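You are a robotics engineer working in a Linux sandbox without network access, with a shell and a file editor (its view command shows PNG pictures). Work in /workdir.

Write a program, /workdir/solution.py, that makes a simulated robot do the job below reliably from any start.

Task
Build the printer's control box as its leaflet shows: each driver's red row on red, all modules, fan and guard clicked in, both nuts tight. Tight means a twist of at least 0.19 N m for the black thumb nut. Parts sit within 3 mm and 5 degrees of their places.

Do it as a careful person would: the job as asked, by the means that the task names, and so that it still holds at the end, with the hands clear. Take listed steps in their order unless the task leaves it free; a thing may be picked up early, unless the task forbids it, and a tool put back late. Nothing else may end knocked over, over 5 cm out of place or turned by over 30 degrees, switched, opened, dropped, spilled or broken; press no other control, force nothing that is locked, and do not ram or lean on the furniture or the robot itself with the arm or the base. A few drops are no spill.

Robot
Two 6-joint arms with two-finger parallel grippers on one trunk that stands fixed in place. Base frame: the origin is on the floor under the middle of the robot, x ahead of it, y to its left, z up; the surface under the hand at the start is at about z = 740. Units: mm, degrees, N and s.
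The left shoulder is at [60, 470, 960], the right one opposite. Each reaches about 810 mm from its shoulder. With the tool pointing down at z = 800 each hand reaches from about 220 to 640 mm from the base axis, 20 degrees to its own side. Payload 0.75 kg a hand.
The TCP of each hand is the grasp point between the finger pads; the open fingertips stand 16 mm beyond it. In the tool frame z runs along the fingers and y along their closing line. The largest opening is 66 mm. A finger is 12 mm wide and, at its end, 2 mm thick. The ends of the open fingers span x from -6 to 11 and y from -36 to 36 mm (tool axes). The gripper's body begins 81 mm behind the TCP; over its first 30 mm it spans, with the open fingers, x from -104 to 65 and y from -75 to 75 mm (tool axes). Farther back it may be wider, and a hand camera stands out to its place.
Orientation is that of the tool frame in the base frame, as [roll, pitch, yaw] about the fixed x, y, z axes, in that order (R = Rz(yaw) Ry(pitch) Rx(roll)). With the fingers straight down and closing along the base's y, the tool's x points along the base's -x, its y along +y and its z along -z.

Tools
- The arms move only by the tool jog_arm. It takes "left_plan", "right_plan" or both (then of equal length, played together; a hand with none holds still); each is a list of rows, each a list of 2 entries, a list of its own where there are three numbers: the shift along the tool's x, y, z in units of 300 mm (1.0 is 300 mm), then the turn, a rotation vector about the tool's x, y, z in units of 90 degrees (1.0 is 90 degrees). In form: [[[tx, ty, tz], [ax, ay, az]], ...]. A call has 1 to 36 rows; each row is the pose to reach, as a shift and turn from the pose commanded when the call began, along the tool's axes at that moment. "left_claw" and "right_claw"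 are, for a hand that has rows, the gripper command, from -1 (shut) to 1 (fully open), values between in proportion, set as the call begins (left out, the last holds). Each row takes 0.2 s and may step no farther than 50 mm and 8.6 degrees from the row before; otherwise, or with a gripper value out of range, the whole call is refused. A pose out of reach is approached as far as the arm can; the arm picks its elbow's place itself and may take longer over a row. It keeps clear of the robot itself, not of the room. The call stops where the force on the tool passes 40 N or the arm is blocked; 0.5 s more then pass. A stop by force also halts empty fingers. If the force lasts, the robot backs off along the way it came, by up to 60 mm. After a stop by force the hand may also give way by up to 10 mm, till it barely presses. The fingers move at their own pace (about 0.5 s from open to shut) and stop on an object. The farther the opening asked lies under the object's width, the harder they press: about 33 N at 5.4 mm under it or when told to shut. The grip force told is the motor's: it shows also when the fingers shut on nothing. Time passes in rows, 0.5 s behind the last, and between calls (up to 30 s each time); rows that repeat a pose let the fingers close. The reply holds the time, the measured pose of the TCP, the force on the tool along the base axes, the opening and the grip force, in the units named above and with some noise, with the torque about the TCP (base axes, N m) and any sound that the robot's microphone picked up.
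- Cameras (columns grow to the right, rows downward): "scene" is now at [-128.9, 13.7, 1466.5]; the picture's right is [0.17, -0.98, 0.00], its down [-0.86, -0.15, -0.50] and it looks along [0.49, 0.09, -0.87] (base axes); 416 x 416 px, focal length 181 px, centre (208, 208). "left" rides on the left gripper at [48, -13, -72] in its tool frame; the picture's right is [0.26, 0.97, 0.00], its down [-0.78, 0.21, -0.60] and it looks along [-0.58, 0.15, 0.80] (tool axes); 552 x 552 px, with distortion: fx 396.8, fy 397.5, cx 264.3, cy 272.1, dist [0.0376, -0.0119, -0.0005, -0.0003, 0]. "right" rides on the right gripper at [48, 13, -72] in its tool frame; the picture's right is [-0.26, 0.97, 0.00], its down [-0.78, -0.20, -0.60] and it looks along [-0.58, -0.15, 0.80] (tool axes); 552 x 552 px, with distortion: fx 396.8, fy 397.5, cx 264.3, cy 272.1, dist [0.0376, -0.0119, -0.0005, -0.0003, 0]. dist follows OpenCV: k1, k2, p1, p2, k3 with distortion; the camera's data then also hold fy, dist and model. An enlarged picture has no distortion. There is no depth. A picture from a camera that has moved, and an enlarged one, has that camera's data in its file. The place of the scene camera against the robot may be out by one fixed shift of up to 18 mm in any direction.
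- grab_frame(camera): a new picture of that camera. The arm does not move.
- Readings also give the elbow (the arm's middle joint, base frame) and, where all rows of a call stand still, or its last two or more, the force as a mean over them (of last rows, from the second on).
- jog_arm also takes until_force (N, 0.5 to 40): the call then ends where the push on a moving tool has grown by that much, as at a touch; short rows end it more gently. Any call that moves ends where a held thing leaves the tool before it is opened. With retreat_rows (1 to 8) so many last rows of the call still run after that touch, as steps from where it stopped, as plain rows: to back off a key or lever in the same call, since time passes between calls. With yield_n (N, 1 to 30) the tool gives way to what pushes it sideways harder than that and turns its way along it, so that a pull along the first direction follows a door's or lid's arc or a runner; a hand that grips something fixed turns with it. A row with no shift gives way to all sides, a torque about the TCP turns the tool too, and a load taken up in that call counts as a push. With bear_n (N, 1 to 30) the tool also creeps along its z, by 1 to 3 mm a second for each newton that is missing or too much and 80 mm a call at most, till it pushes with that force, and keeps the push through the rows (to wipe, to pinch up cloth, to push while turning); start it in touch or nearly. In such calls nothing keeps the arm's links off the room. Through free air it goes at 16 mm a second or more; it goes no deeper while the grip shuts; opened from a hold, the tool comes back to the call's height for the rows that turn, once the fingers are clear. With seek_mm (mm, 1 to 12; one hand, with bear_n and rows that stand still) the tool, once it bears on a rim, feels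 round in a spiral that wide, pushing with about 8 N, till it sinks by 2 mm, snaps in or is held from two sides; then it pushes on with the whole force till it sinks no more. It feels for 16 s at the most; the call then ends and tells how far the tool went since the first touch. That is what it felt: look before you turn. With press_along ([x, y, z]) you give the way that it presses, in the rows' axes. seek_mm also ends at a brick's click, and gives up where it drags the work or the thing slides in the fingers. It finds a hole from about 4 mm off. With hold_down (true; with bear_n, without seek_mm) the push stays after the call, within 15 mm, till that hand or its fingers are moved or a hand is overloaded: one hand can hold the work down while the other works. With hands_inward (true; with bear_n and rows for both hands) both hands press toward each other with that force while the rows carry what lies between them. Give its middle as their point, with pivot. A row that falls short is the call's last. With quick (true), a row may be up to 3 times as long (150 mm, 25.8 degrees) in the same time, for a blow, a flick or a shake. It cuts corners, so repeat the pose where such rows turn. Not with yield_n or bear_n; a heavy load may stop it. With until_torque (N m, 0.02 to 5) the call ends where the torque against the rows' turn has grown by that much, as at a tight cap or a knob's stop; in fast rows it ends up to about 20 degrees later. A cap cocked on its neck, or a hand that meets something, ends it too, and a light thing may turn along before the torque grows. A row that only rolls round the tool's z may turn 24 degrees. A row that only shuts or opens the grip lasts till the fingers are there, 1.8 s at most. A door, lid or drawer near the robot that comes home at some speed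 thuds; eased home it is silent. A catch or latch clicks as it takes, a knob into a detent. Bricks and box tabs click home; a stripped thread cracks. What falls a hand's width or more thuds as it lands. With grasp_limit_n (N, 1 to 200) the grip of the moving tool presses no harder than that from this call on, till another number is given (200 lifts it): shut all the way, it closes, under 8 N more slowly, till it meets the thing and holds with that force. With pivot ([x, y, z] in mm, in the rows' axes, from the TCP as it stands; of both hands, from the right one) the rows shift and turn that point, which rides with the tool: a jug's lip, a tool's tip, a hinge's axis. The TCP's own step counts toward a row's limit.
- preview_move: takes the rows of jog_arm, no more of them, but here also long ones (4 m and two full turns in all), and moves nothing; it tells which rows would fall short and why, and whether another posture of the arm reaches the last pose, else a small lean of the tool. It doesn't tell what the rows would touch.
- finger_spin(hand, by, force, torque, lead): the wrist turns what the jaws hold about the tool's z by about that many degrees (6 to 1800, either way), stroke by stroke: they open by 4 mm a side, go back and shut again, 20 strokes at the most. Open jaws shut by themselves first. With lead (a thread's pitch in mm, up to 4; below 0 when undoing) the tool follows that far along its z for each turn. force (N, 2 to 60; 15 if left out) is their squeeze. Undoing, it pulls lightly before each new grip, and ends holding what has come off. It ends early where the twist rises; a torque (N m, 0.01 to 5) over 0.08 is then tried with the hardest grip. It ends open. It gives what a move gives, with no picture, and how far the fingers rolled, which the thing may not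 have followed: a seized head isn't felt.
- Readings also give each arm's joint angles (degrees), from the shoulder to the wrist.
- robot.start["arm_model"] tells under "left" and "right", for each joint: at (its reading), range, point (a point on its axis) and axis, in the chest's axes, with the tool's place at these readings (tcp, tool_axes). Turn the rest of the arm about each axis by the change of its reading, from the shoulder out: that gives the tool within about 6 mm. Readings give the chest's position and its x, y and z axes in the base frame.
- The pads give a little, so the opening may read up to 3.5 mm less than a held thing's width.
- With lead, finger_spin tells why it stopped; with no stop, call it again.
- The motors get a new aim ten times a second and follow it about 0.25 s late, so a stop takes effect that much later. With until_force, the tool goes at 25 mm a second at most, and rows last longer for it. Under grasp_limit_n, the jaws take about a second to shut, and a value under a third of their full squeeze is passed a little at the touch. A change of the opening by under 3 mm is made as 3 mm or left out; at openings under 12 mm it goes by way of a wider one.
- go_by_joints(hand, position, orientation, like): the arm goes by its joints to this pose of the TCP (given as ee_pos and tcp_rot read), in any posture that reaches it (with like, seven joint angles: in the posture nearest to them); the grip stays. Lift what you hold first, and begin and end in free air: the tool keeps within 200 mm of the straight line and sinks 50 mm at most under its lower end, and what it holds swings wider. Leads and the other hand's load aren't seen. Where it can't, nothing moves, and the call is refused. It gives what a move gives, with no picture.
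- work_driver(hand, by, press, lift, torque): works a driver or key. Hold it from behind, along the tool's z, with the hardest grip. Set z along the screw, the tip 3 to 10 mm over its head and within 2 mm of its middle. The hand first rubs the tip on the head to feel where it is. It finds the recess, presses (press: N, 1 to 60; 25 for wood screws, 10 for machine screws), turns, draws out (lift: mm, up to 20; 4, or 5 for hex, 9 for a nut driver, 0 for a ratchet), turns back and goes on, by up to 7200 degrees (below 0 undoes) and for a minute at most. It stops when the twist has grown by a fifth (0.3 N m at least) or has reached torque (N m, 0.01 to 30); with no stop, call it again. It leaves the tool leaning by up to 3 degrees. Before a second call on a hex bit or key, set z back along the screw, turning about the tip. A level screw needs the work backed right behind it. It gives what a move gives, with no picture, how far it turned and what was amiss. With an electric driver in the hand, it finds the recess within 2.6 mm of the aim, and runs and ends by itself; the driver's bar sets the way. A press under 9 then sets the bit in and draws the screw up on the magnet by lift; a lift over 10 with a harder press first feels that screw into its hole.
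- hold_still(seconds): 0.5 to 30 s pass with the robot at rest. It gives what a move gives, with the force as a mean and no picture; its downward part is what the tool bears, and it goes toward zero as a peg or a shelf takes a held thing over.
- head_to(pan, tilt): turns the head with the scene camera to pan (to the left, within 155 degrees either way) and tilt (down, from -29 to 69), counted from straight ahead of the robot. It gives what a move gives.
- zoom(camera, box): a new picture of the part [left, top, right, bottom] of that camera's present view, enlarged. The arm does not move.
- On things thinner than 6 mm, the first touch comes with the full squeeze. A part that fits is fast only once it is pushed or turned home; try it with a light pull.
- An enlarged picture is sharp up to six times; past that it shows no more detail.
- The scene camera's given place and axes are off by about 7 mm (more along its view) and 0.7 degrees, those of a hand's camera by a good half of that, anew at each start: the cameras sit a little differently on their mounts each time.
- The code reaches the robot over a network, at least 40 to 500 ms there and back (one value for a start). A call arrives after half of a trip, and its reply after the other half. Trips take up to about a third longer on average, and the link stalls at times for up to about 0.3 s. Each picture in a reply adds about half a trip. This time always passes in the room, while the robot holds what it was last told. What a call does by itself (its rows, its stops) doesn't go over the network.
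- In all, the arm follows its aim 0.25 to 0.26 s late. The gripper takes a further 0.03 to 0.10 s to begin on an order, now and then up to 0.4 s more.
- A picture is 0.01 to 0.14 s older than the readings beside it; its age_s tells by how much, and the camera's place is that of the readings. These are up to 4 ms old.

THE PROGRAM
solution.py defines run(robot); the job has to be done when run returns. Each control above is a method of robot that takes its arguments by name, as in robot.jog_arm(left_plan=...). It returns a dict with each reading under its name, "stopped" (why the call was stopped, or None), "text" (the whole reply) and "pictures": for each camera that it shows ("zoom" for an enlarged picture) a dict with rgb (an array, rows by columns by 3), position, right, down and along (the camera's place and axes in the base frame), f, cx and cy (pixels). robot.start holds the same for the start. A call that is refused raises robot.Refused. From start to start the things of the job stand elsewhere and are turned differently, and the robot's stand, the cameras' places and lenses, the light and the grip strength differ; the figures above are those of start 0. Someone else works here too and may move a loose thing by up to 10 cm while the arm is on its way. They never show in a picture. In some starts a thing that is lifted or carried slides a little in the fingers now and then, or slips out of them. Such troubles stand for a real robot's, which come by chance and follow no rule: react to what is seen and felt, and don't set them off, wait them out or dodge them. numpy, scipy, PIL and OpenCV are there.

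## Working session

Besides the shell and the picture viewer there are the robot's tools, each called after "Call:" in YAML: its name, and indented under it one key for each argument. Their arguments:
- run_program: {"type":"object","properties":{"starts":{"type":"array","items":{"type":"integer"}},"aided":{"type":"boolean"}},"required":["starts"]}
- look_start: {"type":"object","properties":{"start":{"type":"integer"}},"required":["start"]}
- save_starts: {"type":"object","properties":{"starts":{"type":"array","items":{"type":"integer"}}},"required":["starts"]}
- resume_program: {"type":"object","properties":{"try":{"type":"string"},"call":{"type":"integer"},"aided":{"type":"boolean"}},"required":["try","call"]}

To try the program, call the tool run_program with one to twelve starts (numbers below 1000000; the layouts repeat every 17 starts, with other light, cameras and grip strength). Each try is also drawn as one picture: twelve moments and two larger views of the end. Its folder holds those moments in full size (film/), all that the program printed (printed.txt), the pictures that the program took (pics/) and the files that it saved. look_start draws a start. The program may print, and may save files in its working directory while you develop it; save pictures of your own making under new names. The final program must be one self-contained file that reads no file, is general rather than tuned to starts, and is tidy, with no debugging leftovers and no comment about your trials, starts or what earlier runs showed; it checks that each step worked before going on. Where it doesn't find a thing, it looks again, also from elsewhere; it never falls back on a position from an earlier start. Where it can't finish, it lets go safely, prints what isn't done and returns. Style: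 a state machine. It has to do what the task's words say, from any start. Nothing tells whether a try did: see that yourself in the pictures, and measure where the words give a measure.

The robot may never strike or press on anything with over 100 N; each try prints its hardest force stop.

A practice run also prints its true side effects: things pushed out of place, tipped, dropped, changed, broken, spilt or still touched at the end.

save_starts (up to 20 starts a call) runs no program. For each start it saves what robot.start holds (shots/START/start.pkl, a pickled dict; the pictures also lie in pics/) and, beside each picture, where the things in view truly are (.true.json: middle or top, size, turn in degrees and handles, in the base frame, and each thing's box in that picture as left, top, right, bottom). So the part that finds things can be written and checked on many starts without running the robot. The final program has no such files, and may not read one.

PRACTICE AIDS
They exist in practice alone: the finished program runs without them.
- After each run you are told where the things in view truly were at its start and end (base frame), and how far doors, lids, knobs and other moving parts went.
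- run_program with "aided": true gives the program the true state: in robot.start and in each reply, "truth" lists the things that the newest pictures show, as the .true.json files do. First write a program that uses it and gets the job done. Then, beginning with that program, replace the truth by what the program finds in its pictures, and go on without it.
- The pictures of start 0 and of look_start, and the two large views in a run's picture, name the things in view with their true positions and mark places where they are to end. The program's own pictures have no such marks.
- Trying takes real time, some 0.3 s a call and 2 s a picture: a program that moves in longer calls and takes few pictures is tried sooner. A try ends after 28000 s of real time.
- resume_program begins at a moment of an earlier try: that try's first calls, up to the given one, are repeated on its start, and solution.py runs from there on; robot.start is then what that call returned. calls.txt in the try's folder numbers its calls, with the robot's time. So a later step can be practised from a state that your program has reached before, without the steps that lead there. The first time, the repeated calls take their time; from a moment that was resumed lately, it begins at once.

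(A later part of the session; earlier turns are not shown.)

```bash
cd /workdir; cat src/f_arm.py src/h_things.py
```

```text
# ---------------------------------------------------------------- the arms

JOINTS = [0, 1, 3, 4, 5, 6]
STRETCH, REACH, FOREARM, HAND_LENGTH = 606.0, 600.0, 300.0, 200.0
# The elbow's place, out and up from the shoulder, a little before the shoulder meets its stop.
LOWEST_ELBOW = (299.5, 62.0)
TIP = np.array([TIP_X, 0.0, TIP_Z])
# How far the joints' zeros, the arm's foot and the fingers may lie from where they are read.
DOUBTS = np.r_[1.5, 1, 1, 3, 3, 3, 6, 6, 2, 0.3, 0.3, 2, 1, 2, 0.3, 0.3, 0.3]
# The joints' springs, in N m for a degree.
SPRINGS = np.array([2.0, 6.0, 10.0, 0.8, 1.8, 0.5])


class Trouble(Exception):
    """Something went other than planned."""


class Hopeless(Exception):
    """The job cannot be finished."""


def tool_axes(yaw, tilt=0.0):
    """The tool pointing down, leaning by tilt toward the compass direction yaw."""
    return rot((0, 0, yaw)) @ rot((0, -tilt, 0)) @ np.diag([-1.0, 1.0, -1.0])


class Linkage:
    """The joints of one arm, as their readings place the tool."""

    def __init__(self, model, chest):
        self.points = np.array(model['point'])[JOINTS] + chest
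        self.axes = unit(np.array(model['axis'])[JOINTS])
        self.zero = np.array(model['at'])[JOINTS]
        self.low, self.high = np.array(model['range'])[JOINTS].T
        self.tool = pose(model['tcp'] + chest, Rotation.from_matrix(np.transpose(model['tool_axes'])).as_matrix())

    def chain(self, q):
        """The tool's pose, and a point on each joint's axis with the axis."""
        T, points, axes = np.eye(4), [], []
        for point, axis, R in zip(self.points, self.axes, rot(self.axes * (q - self.zero)[:, None])):
            points.append(T[:3, :3] @ point + T[:3, 3])
            axes.append(T[:3, :3] @ axis)
            T = T @ pose(point - R @ point, R)
        return T @ self.tool, np.array(points), np.array(axes)

    def place(self, q):
        return self.chain(q)[0]

    def rates(self, q):
        """The tool's pose, and its step for a degree of each joint."""
        T, points, axes = self.chain(q)
        return T, np.vstack([np.cross(axes, T[:3, 3] - points).T * np.pi / 180, axes.T])

    def solve(self, target, q):
        for _ in range(30):
            T, J = self.rates(q)
            miss = between(T, target)
            if norm(miss) < 0.005:
                break
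            step = np.linalg.solve(J.T @ J + 1e-3 * np.eye(6), J.T @ miss)
            q = q + step * min(1.0, 25 / np.abs(step).max())
        return q


class Arm:
    """One arm with its camera.  Poses are those of the true tool, as far as the calibration knows it."""

    def __init__(self, robot, name):
        self.robot, self.name, self.side = robot, name, 1 if name == 'left' else -1
        self.linkage = Linkage(robot.start['arm_model'][name], np.array(robot.start['chest position']))
        self.shoulder, self.home = self.linkage.points[1], pose((220, 520 * self.side, 1080), tool_axes(0))
        self.errors, self.mount, self.clicked = np.zeros(len(DOUBTS)), MOUNTS[name], False
        self.read(robot.start)
        self.aim = self.linkage.place(self.q)

    def read(self, reply):
        name = self.name
        reading = pose(reply[name + '_ee_pos'], Rotation.from_euler('xyz', reply[name + '_tcp_rot'], degrees=True).as_matrix())
        self.q = self.linkage.solve(reading, np.array(reply[name + '_joint angles'])[JOINTS])
        self.gap, self.force = reply[name + '_finger_gap'], np.array(reply[name + '_force'])
        self.twist, self.reply = -reading[:3, 2] @ reply[name + '_torque'], reply

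    def ends(self, errors):
        """The corrections at the arm's foot and at its fingers."""
        return (nudged(pose(self.shoulder), np.r_[errors[6:11], 0]) @ pose(-self.shoulder), nudged(np.eye(4), errors[11:]))

    def true(self, q, errors):
        foot, fingers = self.ends(errors)
        return foot @ self.linkage.place(q + errors[:6]) @ fingers

    @property
    def tool(self):
        return self.true(self.q, self.errors)

    pose = tool

    def joints(self, target, near):
        foot, fingers = self.ends(self.errors)
        reading = inv(foot) @ target @ inv(fingers)
        wrist = apply(reading, (0, 0, -HAND_LENGTH)) - self.shoulder
        reading[:3, 3] -= unit(wrist) * max(norm(wrist) - REACH - 3, 0)
        return self.linkage.solve(reading, near + self.errors[:6]) - self.errors[:6]

    def spare(self, target):
        """How much farther out the wrist could go, with the tool at the target."""
        x, y, z = apply(target, (0, 0, -HAND_LENGTH)) - self.shoulder
        limit = LOWEST_ELBOW[0] + np.sqrt(max(FOREARM ** 2 - max(LOWEST_ELBOW[1] - z, 0) ** 2, 0))
        return min(limit, np.sqrt(max(REACH ** 2 - z ** 2, 0))) - np.hypot(x, y)

    def bend(self, target):
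        """How far the wrist is bent down from the line of the forearm, with the tool at the target."""
        wrist = apply(target, (0, 0, -HAND_LENGTH)) - self.shoulder
        forearm = np.arcsin(unit(wrist)[2]) - np.arccos(min(norm(wrist) / STRETCH, 1))
        return np.degrees(forearm - np.arctan2(target[2, 2], target[:3, 2] @ unit(wrist * (1, 1, 0))))

    def bearing(self, point):
        return np.degrees(np.arctan2(point[1] - self.shoulder[1], point[0] - self.shoulder[0]))

    def swivel(self, target):
        """How far the target is turned to the left from the arm's own plane."""
        return wrap(yaw_of(target @ pose(turn=tool_axes(0))) - self.bearing(target[:3, 3]))

    def posture(self, target):
        """The joints for the target, with the wrist bent downward and nothing wound up."""
        return self.joints(target, np.array([-self.side * self.bearing(target[:3, 3]), 30, 60, 0, 70, self.side * self.swivel(target)]))

    @property
    def wound(self):
        """How far the last joint is turned clockwise, as seen from behind."""
        return -self.side * self.q[5]

    def slack(self, q):
        """Gravity and friction keep each joint off its aim: the middle and half the width of that band."""
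        T, points, axes = self.linkage.chain(q)
        elbow, hand = (np.array([points[2], apply(T, (0, 0, -160))]) - self.shoulder) @ np.cross(axes[1], UP)
        load = 0.0076 * elbow + 0.012 * hand
        low = np.array([-0.2, -0.35 - 0.3 * load, -0.75, -0.15, -0.25, -0.2])
        high = np.array([0.2, 0.3 - 0.075 * load, 0.15, 0.15, 0.25, 0.2])
        return (high + low) / 2, (high - low) / 2

    def lean(self):
        """Where each joint's aim lies in its band, from -1 to 1."""
        middle, half = self.slack(self.q)
        return np.clip((self.linkage.solve(self.aim, self.q) - self.q - middle) / half, -1, 1)

    def anchor(self, lean):
        """Take the aim to lie at these places in the bands."""
        middle, half = self.slack(self.q)
        self.aim = self.linkage.place(self.q + middle + lean * half)

    def go_home(self):
        """Go out of the way by the joints, which also unwinds the wrist."""
        like = np.insert(self.posture(self.home), 2, 0).tolist()
        self.read(self.robot.go_by_joints(hand=self.name, position=self.home[:3, 3].tolist(), orientation=[180, 0, 180], like=like))
        self.anchor(0.0)

    def send(self, rows, aim, **options):
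        """Play rows that end at this aim."""
        self.read(self.robot.jog_arm(**{self.name + '_plan': rows}, **options))
        for sound in re.findall(r'\b(snap|click|pop)\b', self.reply['text']):
            self.clicked = sound != 'pop'
        stopped = self.reply['stopped']
        self.aim = self.linkage.place(self.q) if stopped else aim
        if stopped and 'torque grew' not in stopped:
            raise Trouble(f'the {self.name} arm was {stopped}')

    def jog(self, aims, claw=None):
        """Send the aims as rows."""
        path, last = [], self.aim
        for aim in aims:
            step = between(last, aim)
            count = int(max(norm(step[:3]) / 49, norm(step[3:]) / 8.4)) + 1
            path += [nudged(last, step * (k + 1) / count) for k in range(count)]
            last = aim
        options = {} if claw is None else {self.name + '_claw': float(np.clip(claw / 33 - 1, -1, 1))}
        for first in range(0, len(path), 36):
            steps = [inv(self.aim) @ aim for aim in path[first:first + 36]]
            self.send([[(step[:3, 3] / 300).tolist(), (rotvec(step) / 90).tolist()] for step in steps], self.aim @ steps[-1], **options)

    def claw(self, gap):
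        self.jog([self.aim] * 2, gap)

    def move(self, *targets, pace=40.0, claw=None, free=True):
        """Go through the targets along straight lines, at about pace mm a row; free means that nothing is touched."""
        start, q, lean, aims = self.tool, self.q, self.lean(), []
        for target in targets:
            step, before = between(start, target), q
            swing = self.posture(target) - before if norm(step[3:]) > 20 else np.zeros(6)
            count = int(1.3 * max(norm(step[:3]), 6 * norm(step[3:]), 6 * np.abs(swing).max()) / pace) + 2
            for time in np.arange(1, count + 1) / count:
                share = time * time * (3 - 2 * time)
                T = nudged(start, step * share)
                if swing.any():
                    T[:3, :3] = self.true(before + swing * share, self.errors)[:3, :3]
                last, q = q, self.joints(T, q)
                lean = np.clip(lean + (q - last) / 0.15, -1, 1)
                middle, half = self.slack(q)
                aims.append(self.linkage.place(q + middle + lean * half))
            aims.append(aims[-1])
            start = target
        self.jog(aims, claw)
        if free:
            self.anchor(np.where((self.q - before) * lean > 0.7, lean, self.lean()))

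    def slide(self, step, pace=6.0):
        """Shift the aim without a turn: joints that keep their direction then follow it exactly."""
        count = int(norm(step) / pace) + 1
        self.jog([shift(*step * min(k / count, 1)) @ self.aim for k in range(1, count + 2)])

    def slant(self, target, height, drop=0.0):
        """A pose over the target, from which no joint has to turn back on the way to it and drop mm farther down."""
        wrist = apply(target, (0, 0, -HAND_LENGTH)) - self.shoulder
        out, span = unit(wrist * (1, 1, 0)), norm(wrist)
        rise, bend = wrist[2] / span, np.sqrt(max(STRETCH ** 2 - span ** 2, 0)) / span
        outside = np.clip(0.5 * bend - rise, 0, 0.36) if drop > 9 and rise > 0.09 else -0.3 - max(rise, 0.06)
        return shift(*height * UP + min(height, 36) * (0.32 * self.side * np.cross(UP, out) + outside * out)) @ target

    def miss(self, target, point):
        return apply(target, point) - apply(self.tool, point)

    def hover(self, target, drop=0.0):
        over = self.slant(target, 22, drop)
        self.move(self.slant(target, 38, drop), over, pace=20)
        if norm(self.miss(over, TIP)) > 30:
            raise Trouble(f'the {self.name} arm did not get there')

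    def close_in(self, target, point, drop=0.0):
        """Come down the slant till a point of the tool is where the target has it.  Gives the miss sideways."""
        short = shift(*(self.slant(target, 1, drop) - target)[:2, 3]) @ target
        for height in (11, 5, 1.8, 0):
            self.slide(self.miss(self.slant(short, height, drop), point))
        return norm(self.miss(short, point)[:2])

    def wiggle(self, force, point, width, twist, rows=20, ramp=3):
        """Have the joints' springs push a point of the tool straight down, while waist and wrist stir it by width mm."""
        T, J = self.linkage.rates(self.q)
        middle, half = self.slack(self.q)
        sink = J[2] + np.radians(np.cross(J[3:].T, T[:3, :3] @ point)[:, 2])
        push = between(self.aim, self.linkage.place(self.q + middle + half * (0, 1, 0, 0, 0, 0) - force * np.degrees(sink) / 1000 / SPRINGS))
        swing = half + np.r_[width / np.linalg.norm(J[:3, :5], axis=0).clip(1), twist]
        outward = unit((T[:2, 3] - self.shoulder[:2]) @ J[:2, 3:5])
        steps = []
        for k in range(1, rows + 1):
            stir = np.r_[np.sin(0.9 * k), 0, 0, outward * np.cos(0.9 * k), np.sin(1.3 * k)] * np.clip(min((k - 2) / 8, (rows - k) / 3), 0, 1)
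            steps.append(push * min(k / ramp, 1) + J @ (swing * stir))
        self.jog([nudged(self.aim, step) for step in steps])

    def roll(self, angle, pace, lead=0.0, **options):
        """Turn the last joint, clockwise as seen from behind, and advance by lead.  Tells whether it got all the way."""
        count = int(abs(angle) / pace) + 1
        shares = np.minimum(np.arange(1, count + 3) / count, 1).tolist()
        self.send([[[0, 0, lead / 300 * share], [0, 0, angle / 90 * share]] for share in shares], self.aim @ flat(0, 0, lead, angle), **options)
        return not self.reply['stopped']

    def rest(self, claw=None, lean=0.0):
        """Take the strain out of the joints, so that the hand stays put.  With lean up to 1 it tends downward."""
        middle, half = self.slack(self.q)
        step = between(self.aim, self.linkage.place(self.q + middle + half * (0, lean, 0, 0, 0, 0)))
        self.jog([nudged(self.aim, step * share) for share in (0.5, 1)], claw)

    def shot(self):
        return self.robot.zoom(camera=self.name, box=[0, 0, 552, 552])['pictures']['zoom']

    def picture(self):
        reply = self.robot.zoom(camera=self.name, box=[0, 0, 552, 552])
        if self.name + '_ee_pos' in reply:
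            self.read(reply)
        pic = Picture(reply['pictures']['zoom'], self.tool @ self.mount)
        hide_fingers(pic, self.tool, self.gap)
        return pic

    def vantage(self, target, *points):
        """A pose well over the target, drawn back till the camera has the points in view, with the wrist kept bent."""
        across = np.cross(UP, unit((target[:3, 3] - self.shoulder) * (1, 1, 0)))
        for dip in range(0, 31, 2):
            T = nudged(self.slant(target, 70), np.r_[0, 0, 0, dip * across])
            back = unit(T[:3, 0] * (1, 1, 0))
            T = shift(*back * max(apply(inv(T), points)[:, 0].max() - 10, 0) / (back @ T[:3, 0])) @ T
            if self.bend(T) > 16:
                break
        return T

    def viewpoint(self, point, heading, tilt, distance):
        """The pose from which the camera has the point just ahead of the fingertips."""
        R = tool_axes(heading, tilt)
        sight = unit(np.array([TIP_X + 16, 0, TIP_Z]) - self.mount[:3, 3])
        return pose(point - R @ (self.mount[:3, 3] + distance * sight), R)


def calibrate(arms, sightings):
    """Fit the arms' errors and the things' places to the sightings: (arm, joints, thing, its pose in the tool frame)."""
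    things = list(dict.fromkeys(thing for _, _, thing, _ in sightings))
    count = len(DOUBTS) * len(arms)

    def unpack(x):
        places = {thing: thing.pose @ flat(a, b, 0, yaw) for thing, (a, b, yaw) in zip(things, x[count:].reshape(-1, 3))}
        return dict(zip(arms, x[:count].reshape(len(arms), -1))), places

    def misfit(x):
        errors, places = unpack(x)
        misses = [between(places[thing], arm.true(q, errors[arm]) @ seen) / (0.5, 0.5, 0.5, 0.25, 0.25, 0.15)
                  for arm, q, thing, seen in sightings]
        return np.r_[np.ravel(misses), x / np.r_[np.tile(DOUBTS, len(arms)), np.tile((8, 8, 2), len(things))]]

    start = np.r_[np.ravel([arm.errors for arm in arms]), np.zeros(3 * len(things))]
    errors, places = unpack(least_squares(misfit, start, loss='soft_l1', xtol=1e-3, max_nfev=10).x)
    for arm in arms:
        arm.errors = errors[arm]
    return places


# ---------------------------------------------------------------- the things on the table

class Thing:
    """A rigid thing.  Its base is the thing or the arm that carries it, or None if it lies on its own."""

    def __init__(self, name, shape, swing=45):
        self.name, self.shape, self.yaws = name, shape, range(-swing, swing + 1, 15)
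        self.leave_at(flat(0, 0, TABLE, -90))

    def leave_at(self, T, play=1.0):
        """Take it to lie on its own like this.  Its height and tilt may be out by play times the usual."""
        self.stand, self.play, self.measured = shift(-T[0, 3], -T[1, 3], -TABLE) @ T, play, False
        return self.put(None, T)

    def put(self, base, local):
        self.base, self.local = base, local
        return self

    @property
    def pose(self):
        return self.local if self.base is None else self.base.pose @ self.local

    @property
    def root(self):
        return self.base.root if isinstance(self.base, Thing) else self

    @property
    def offset(self):
        """The pose on the lowest thing of its stack."""
        return np.eye(4) if self.root is self else self.base.offset @ self.local

    def found_at(self, T):
        """Move the whole stack that this thing belongs to."""
        self.root.local = T @ inv(self.offset)

    def levelled(self):
        """The pose, if the lowest thing of its stack has only slid and turned since it was left."""
        T = self.root.pose @ inv(self.root.stand)
        return flat(T[0, 3], T[1, 3], TABLE, yaw_of(T)) @ self.root.stand @ self.offset


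class Place:
    """A seat on a thing, or on its own.  A part first meets it when entry mm higher, and fits it with any of the turns."""

    def __init__(self, home, seat, entry=0.0, turns=(0,)):
        self.home, self.seat, self.entry, self.turns = home, seat, entry, turns

    @property
    def pose(self):
        return self.seat if self.home is None else self.home.pose @ self.seat


class Part(Thing):
    """A thing to be fitted."""

    def hold_by(self, floor, top, width, headings, centre=(0, 0), tip=TIP):
        """The fingers take it between floor and top, leaning toward one of the headings."""
        self.floor, self.top, self.width, self.headings, self.centre, self.tip = floor, top, width, headings, centre, tip
        self.opening = min(width + 14, 66)
        return self

    def belongs(self, home, seat, entry, turns=(0,)):
        self.place, self.fitted, self.turned = Place(home, shift(*seat), entry, turns), False, 0.0
        return self

    def grip(self, heading, tilt):
        """The tool's pose in the part's frame."""
        R, half = tool_axes(heading, tilt), (self.top - self.floor) / 2
        beyond = (half - 5 * np.sin(np.radians(tilt))) / np.cos(np.radians(tilt))
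        if tilt > 45:
            beyond = min(beyond, 3.0)
        return pose((*self.centre, self.floor + half) + R @ (beyond * UP - self.tip), R)

    def drift(self, local):
        """How far the gripped spot would have moved in the fingers, if the held part lay like this."""
        spot = apply(inv(self.gripped), self.tip)
        return apply(local, spot) - self.tip

    @property
    def leeway(self):
        """How far out of reach it may seem to lie, and still be worth a closer look."""
        return 3.0 if self.root.measured else 25.0


def raised(T, height):
    return shift(z=height) @ T
```

```bash
cd /workdir; cat src/a_geom.py src/b_shape.py src/c_models.py
```

```text
"""Builds the printer's control box, step by step as its leaflet shows.

Every part has a small 3-D model.  The head camera finds the parts roughly, the
hand cameras fit the models' edges to measure them against the fingers, and the
arms close the remaining gap by looking and moving in turn.  Lengths are in mm
and angles in degrees.  A pose is a 4 x 4 matrix.  A part's own x runs to the
right and its y away from the builder, as in the leaflet.
"""
import collections
import copy
import itertools
import re

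import cv2
import numpy as np
from scipy.optimize import least_squares
from scipy.spatial.transform import Rotation

TABLE = 740.0
UP = np.array([0.0, 0.0, 1.0])


# ---------------------------------------------------------------- geometry

def pose(position=(0, 0, 0), turn=None):
    T = np.eye(4)
    T[:3, 3] = position
    if turn is not None:
        T[:3, :3] = turn
    return T


def shift(x=0.0, y=0.0, z=0.0):
    return pose((x, y, z))


def rot(vector):
    return Rotation.from_rotvec(np.asarray(vector, float), degrees=True).as_matrix()


def rotvec(R):
    return Rotation.from_matrix(R[:3, :3]).as_rotvec(degrees=True)


def spin(angle):
    return pose(turn=rot((0, 0, angle)))


def flat(x, y, z, yaw):
    return pose((x, y, z), rot((0, 0, yaw)))


def inv(T):
    return pose(-T[:3, :3].T @ T[:3, 3], T[:3, :3].T)


def apply(T, points):
    return np.asarray(points, float) @ T[:3, :3].T + T[:3, 3]


def yaw_of(T):
    return np.degrees(np.arctan2(T[1, 0] - T[0, 1], T[0, 0] + T[1, 1]))


def tilt_of(T):
    return np.degrees(np.arccos(np.clip(T[2, 2], -1, 1)))


def wrap(angle, period=360.0):
    return (angle + period / 2) % period - period / 2


def unit(v):
    v = np.asarray(v, float)
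    return v / np.maximum(np.linalg.norm(v, axis=-1, keepdims=True), 1e-9)


def norm(v):
    return float(np.linalg.norm(v))


def nudged(T, step):
    """T shifted by step[:3] and turned about its origin by step[3:], in the outer axes."""
    return pose(T[:3, 3] + step[:3], rot(step[3:]) @ T[:3, :3])


def between(A, B):
    """The step for which nudged(A, step) is B."""
    return np.r_[B[:3, 3] - A[:3, 3], rotvec(B[:3, :3] @ A[:3, :3].T)]


# ---------------------------------------------------------------- solids

class Shape:
    """A rigid thing made of coloured boxes and upright cylinders.

    A rough solid's edges hold only from that far away.  Where there are variants, one of them is the exact shape.
    """

    def __init__(self, variants=()):
        self.solids, self.variants = [], variants

    def box(self, x, y, width, depth, bottom, top, colour, rough=0):
        self.solids.append((x, y, (bottom + top) / 2, width / 2, depth / 2, (top - bottom) / 2, 0, rough, *colour))
        return self

    def disc(self, x, y, diameter, bottom, top, colour, rough=0):
        self.solids.append((x, y, (bottom + top) / 2, diameter / 2, diameter / 2, (top - bottom) / 2, 1, rough, *colour))
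        return self

    def frame(self, x, y, width, depth, wall, bottom, top, colour):
        for side in (-1, 1):
            self.box(x + side * (width - wall) / 2, y, wall, depth, bottom, top, colour)
            self.box(x, y + side * (depth - wall) / 2, width - 2 * wall, wall, bottom, top, colour)
        return self

    def add(self, other, offset=(0, 0, 0)):
        self.solids += [(*np.add(s[:3], offset), *s[3:]) for s in other.solids]
        return self

    def corners(self):
        """The eight corners of the box round each solid."""
        S = np.array(self.solids)
        return S[:, None, :3] + S[:, None, 3:6] * (2 * np.indices((2, 2, 2)).reshape(3, -1).T - 1)

    def distance(self, points):
        """How far each point lies from the nearest solid."""
        S = np.array(self.solids, 'f4')
        offset = np.abs(points.astype('f4')[:, None] - S[:, :3])
        outside = np.maximum(offset - S[:, 3:6], 0) ** 2
        radial = np.maximum(np.hypot(offset[..., 0], offset[..., 1]) - S[:, 3], 0) ** 2
        return np.sqrt((np.where(S[:, 6] > 0, radial, outside[..., 0] + outside[..., 1]) + outside[..., 2]).min(1))

    def cast(self, origin, rays):
        """Nearest hit of each ray: its distance in ray lengths, and the colour seen there."""
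        S = np.array(self.solids)
        depth = np.full(len(rays), np.inf)
        colour = np.zeros((len(rays), 3))
        rays = np.where(np.abs(rays) < 1e-9, 1e-9, rays)
        length = np.linalg.norm(rays, axis=1)
        to_middle = S[:, :3] - origin
        reach = np.sqrt(np.maximum((to_middle ** 2).sum(1) - (S[:, 3:6] ** 2).sum(1), 0))
        inside = reach == 0
        along = to_middle.astype('f4') @ (rays / length[:, None]).T.astype('f4')
        k, n = np.nonzero((along > reach[:, None] - 0.01) | inside[:, None])
        o, d, half = -to_middle[k], rays[n], S[k, 3:6]
        near = (-np.sign(d) * half - o) / d
        far = (np.sign(d) * half - o) / d
        round_ = np.nonzero(S[k, 6])[0]
        if len(round_):
            a = (d[round_, :2] ** 2).sum(1)
            b = (d[round_, :2] * o[round_, :2]).sum(1)
            root = b * b - a * ((o[round_, :2] ** 2).sum(1) - half[round_, 0] ** 2)
            gap = np.where(root > 0, np.sqrt(np.abs(root)), -1e9)
            near[round_, 0] = near[round_, 1] = (-b - gap) / a
            far[round_, 0] = far[round_, 1] = (-b + gap) / a
        enter = np.maximum(np.maximum(near[:, 0], near[:, 1]), near[:, 2])
        leave = np.minimum(np.minimum(far[:, 0], far[:, 1]), far[:, 2])
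        hit = np.nonzero((enter < leave) & (enter > 0))[0]
        hit = hit[np.argsort(-enter[hit], kind='stable')]
        shade = np.where(near[hit, 2] >= enter[hit], 1.0, np.where(near[hit, 0] >= enter[hit], 0.62, 0.58))
        depth[n[hit]] = enter[hit]
        colour[n[hit]] = S[k[hit], 8:] * shade[:, None]
        return depth, colour

    def edge_points(self, origin, spacing):
        """Points on the edges that face origin, with their directions; spacing is an angle in radians."""
        S = np.array(self.solids)
        S = S[S[:, 7] < norm(origin)]
        starts, ends = [], []
        B = S[S[:, 6] == 0]
        for axis in range(3):
            i, j = (axis + 1) % 3, (axis + 2) % 3
            for si in (-1, 1):
                for sj in (-1, 1):
                    corner = np.zeros(3)
                    corner[[axis, i, j]] = -1, si, sj
                    a = B[:, :3] + B[:, 3:6] * corner
                    facing = (si * (origin[i] - a[:, i]) > 0) | (sj * (origin[j] - a[:, j]) > 0)
                    if i == 2 or j == 2:
                        facing &= (B[:, 5] > 0.05) | (corner[2] > 0)
                    corner[axis] = 1
                    starts.append(a[facing])
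                    ends.append((B[:, :3] + B[:, 3:6] * corner)[facing])
        points, ways = [], []
        for x, y, z, radius, _, height in S[S[:, 6] == 1, :6]:
            toward = origin[:2] - (x, y)
            count = int(np.clip(6.3 * radius / (spacing * norm(origin - (x, y, z))), 8, 120))
            angle = np.arange(count) * 2 * np.pi / count
            ring = np.c_[np.cos(angle), np.sin(angle), np.zeros(count)]
            for level in (z + height, z - height)[:1 + (height > 0.05)]:
                points.append((x, y, level) + radius * ring)
                ways.append(np.cross(UP, ring))
            if norm(toward) > 1.05 * radius:
                for side in (-1, 1):
                    a = np.arctan2(toward[1], toward[0]) + side * np.arccos(radius / norm(toward))
                    rim = np.array([[x + radius * np.cos(a), y + radius * np.sin(a), z]])
                    starts.append(rim - height * UP)
                    ends.append(rim + height * UP)
        a, b = np.vstack(starts), np.vstack(ends)
        seen = np.linalg.norm(unit(a - origin) - unit(b - origin), axis=1)
        count = np.minimum((seen / spacing + 0.35).astype(int), 150)
        index = np.repeat(np.arange(len(a)), count)
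        share = (np.arange(len(index)) - np.repeat(np.cumsum(count) - count, count) + 0.5) / count[index]
        points.append(a[index] + (b - a)[index] * share[:, None])
        ways.append(unit(b - a)[index])
        return np.vstack(points), np.vstack(ways)


# ---------------------------------------------------------------- the parts

WOOD, GREY, WHITE, STEEL = (160, 125, 88), (165, 160, 152), (220, 216, 208), (175, 178, 188)
RED, GREEN, BLUE, YELLOW = (200, 40, 42), (65, 160, 75), (35, 75, 165), (220, 170, 25)
ORANGE, PURPLE, TEAL, GOLD = (222, 115, 42), (105, 62, 160), (45, 125, 120), (205, 145, 35)
BLACK, HOLE, BRASS, LACQUER = (45, 45, 48), (30, 25, 20), (215, 175, 70), (65, 125, 90)

STUD_X, STUD_TOP = 80.0, 70.0
PLATE_TOP, BOARD_TOP, BOARD_THICKNESS, REST_TOP = 6.0, 19.6, 1.6, 14.0
HOOD_FOOT, HOOD_ROOF, COLLAR_TOP = 7.5, 55.7, 64.0
HOLDER_TOP, STRIP_TOP = 8.0, 6.0
SLEEVE_LENGTH, NUT_HEIGHT, FAN_HEIGHT, GUARD_HEIGHT = 40.0, 14.0, 20.0, 9.6
THREAD, PITCH = 6.0, 1.0


def plate_shape():
    shape = Shape().box(0, 0, 204, 148, 0, PLATE_TOP, STEEL)
    for x in (-STUD_X, STUD_X):
        for y, width in ((-53, 6.8), (0, 12), (53, 6.8)):
            shape.disc(x, y, width, PLATE_TOP, BOARD_TOP - BOARD_THICKNESS, BRASS)
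        shape.disc(x, 0, 5.6, BOARD_TOP - BOARD_THICKNESS, STUD_TOP - 1, (100, 98, 95))
        shape.disc(x, 0, 4.1, STUD_TOP - 1, STUD_TOP, WHITE)
    return shape


def hood_shape():
    shape = Shape().box(0, 0, 200, 144, 0, HOOD_ROOF, ORANGE).frame(0, 0, 45.4, 45.4, 2.3, HOOD_ROOF, COLLAR_TOP, ORANGE)
    for x, width in ((-STUD_X, 7.3), (0, 31.7), (STUD_X, 7.3)):
        shape.disc(x, 0, width, HOOD_ROOF, HOOD_ROOF + 0.02, HOLE)
    for k in range(-5, 6):
        shape.box(14 * k, -72, 2.7, 0.04, 17, 41, (60, 35, 15))
    return shape


def driver_shape():
    shape = Shape().box(0, 0, 17.5, 22.4, 2.47, 4.09, WHITE).box(0, 0, 11.96, 14.8, 4.09, 6.8, BLUE)
    for side, colour in ((-1, RED), (1, BLACK)):
        shape.box(6.4 * side, 0, 4.3, 22.35, 0, 2.47, colour).box(7.46 * side, 0, 2.58, 22.1, 4.09, 4.29, colour)
    for x in (-5.4, -1.8, 1.8, 5.4):
        shape.box(x, 0, 1.17, 14.8, 6.8, 15.85, BLUE)
    return shape


def sink_shape():
    shape = Shape().box(0, 0, 21.96, 21.9, 0, 3, GOLD)
    for x in np.linspace(-10.39, 10.39, 7):
        shape.box(x, 0, 1.18, 21.9, 3, 14, GOLD)
    return shape


def terminal_shape():
    shape = Shape().box(0, 0, 20.74, 12.83, 0, 14.36, GREEN)
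    for x in (-7.5, -2.5, 2.5, 7.5):
        shape.disc(x, 0.2, 3.58, 14.36, 14.38, STEEL).box(x, -6.415, 3.05, 0.04, 5.1, 9.17, HOLE)
    return shape


def fuse_shape(colour):
    return Shape().box(0, 0, 18.7, 4.65, 0, 10.93, colour).box(0, 0, 19.3, 5.9, 10.93, 12.43, colour)


def guard_shape():
    top, gap = GUARD_HEIGHT, (90, 75, 60)
    shape = Shape().box(0, 0, 45, 45, 0, top, WHITE).box(0, 0, 37, 37, top, top + 0.01, gap)
    for k, width in enumerate((34.5, 23.4, 12.3)):
        shape.disc(0, 0, width, top, top + 0.02 + 0.02 * k, WHITE).disc(0, 0, width - 4.4, top, top + 0.03 + 0.02 * k, gap)
    return shape.box(0, 0, 37, 2.2, top, top + 0.09, WHITE).box(0, 0, 2.2, 37, top, top + 0.09, WHITE)


def fan_shape():
    top = FAN_HEIGHT
    return Shape().box(0, 0, 40, 40, 0, top, (50, 50, 54)).disc(0, 0, 37.5, top, top + 0.02, (20, 20, 20)).disc(0, 0, 16, top, top + 0.04, WHITE)


def sleeve_shape():
    return Shape().disc(0, 0, 13.5, 0, SLEEVE_LENGTH, TEAL).disc(0, 0, 6.7, SLEEVE_LENGTH, SLEEVE_LENGTH + 0.02, (15, 40, 38))


def nut_shape():
    top, brass = NUT_HEIGHT, (170, 125, 45)
    lobed = [Shape().disc(0, 0, 23.1, 0, top, BLACK).disc(0, 0, 9.75, top, top + 0.02, brass) for _ in range(6)]
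    for k in range(72):
        lobed[k % 6].disc(*rot((0, 0, 5 * k))[:2, 0] * 10.2, 5, 0, top, BLACK)
    return Shape(lobed).disc(0, 0, 25, 0, top, BLACK, rough=400).disc(0, 0, 9.7, top, top + 0.02, brass).disc(0, 0, 6.6, top, top + 0.04, HOLE)


class Module:
    """A plug-in module.  Its origin lies where its body meets the socket's rim."""

    def __init__(self, name, shape, slot, place, socket, colour, rest, floor, width):
        self.name, self.shape, self.socket, self.colour = name, shape, socket, colour
        self.in_holder = np.array([(slot % 4 - 1.5) * 40, (1 - slot // 4) * 46, rest])
        self.on_board = np.array([*place, socket[2]])
        self.floor, self.width = floor, width


DRIVER, TERMINAL, SLEEVE, NUT = driver_shape(), terminal_shape(), sleeve_shape(), nut_shape()
RADIO = Shape().box(0, 0, 24.46, 15.47, 0, 10.7, PURPLE).box(0, 0, 15.36, 11.7, 10.7, 10.72, WHITE)
MODULES = [Module(f'driver {k + 1}', DRIVER, slot, (29 * (k - 2), 42.1), (4.5, 22.6, 7.8), RED, 16.6, 6.2, 14.8)
           for k, slot in enumerate((0, 1, 2, 3, 7))] + [
    Module('heater relay', Shape().box(0, 0, 18.62, 15.06, 0, 14.2, ORANGE), 6, (42, 0), (19.3, 15.35, 6.9), ORANGE, 15.57, 2, 15.1),
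    Module('heat sink', sink_shape(), 5, (0, 0), (21.3, 21.3, 4.85), BLACK, 12.96, 2, 21.9),
    Module('radio module', RADIO, 4, (-42, 0), (23.3, 11.3, 6.85), PURPLE, 15.33, 1, 15.5),
    Module('yellow fuse', fuse_shape(YELLOW), 11, (61, -41.95), (19.9, 6.75, 8.85), YELLOW, 16.98, 2, 5.5),
    Module('red fuse', fuse_shape(RED), 10, (30, -41.95), (19.9, 6.75, 8.85), RED, 16.98, 2, 5.5),
    Module('left terminal block', TERMINAL, 8, (-62, -41.95), (22.95, 13.3, 7.85), GREEN, 15.82, 2, 12.8),
    Module('right terminal block', TERMINAL, 9, (-30, -41.95), (22.95, 13.3, 7.85), GREEN, 15.82, 2, 12.8)]
CAPACITOR = (1, -41.95)


def board_shape():
    """The main board; its origin lies in the middle of its upper face."""
    shape = Shape().box(0, 0, 180, 124, -BOARD_THICKNESS, 0, LACQUER)
    shape.disc(*CAPACITOR, 15.9, 0, 22.1, BLACK).disc(*CAPACITOR, 12.1, 22.1, 22.12, WHITE)
    for x in (-79.2, 79.2):
        shape.disc(x, 0, 12, 0, 0.02, (215, 200, 130)).disc(x, 0, 6.6, 0, 0.04, HOLE)
    for module in MODULES:
        (x, y, top), (width, depth, _) = module.on_board, module.socket
        if module.shape is DRIVER:
            shape.frame(x - 6.4, y, width, depth, 1.45, 0, top, RED).frame(x + 6.4, y, width, depth, 1.45, 0, top, BLACK)
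        else:
            shape.frame(x, y, width, depth, 2.3, 0, top, module.colour)
    return shape


def holder_shape():
    shape = Shape().box(0, 0, 166.7, 131.2, 0, HOLDER_TOP, GREY)
    for module in MODULES:
        x, y, top = module.in_holder
        for offset in (-6.4, 6.4) if module.shape is DRIVER else (0,):
            shape.box(x + offset, y, module.socket[0] + 0.7, module.socket[1] + 0.7, HOLDER_TOP, top, GREY)
    return shape


def strip_shape():
    return Shape().box(0, 0, 92.7, 33, 0, STRIP_TOP, GREY)


def stand_shape():
    """The front of the platform that the robot stands on."""
    return Shape().box(-20, 0, 400, 1300, 0, 95, BLACK, rough=np.inf)


def rest_shape():
    """Room for the rest on which the main board waits."""
    return Shape().box(0, 0, 150, 110, 0, REST_TOP, WOOD, rough=np.inf)
```

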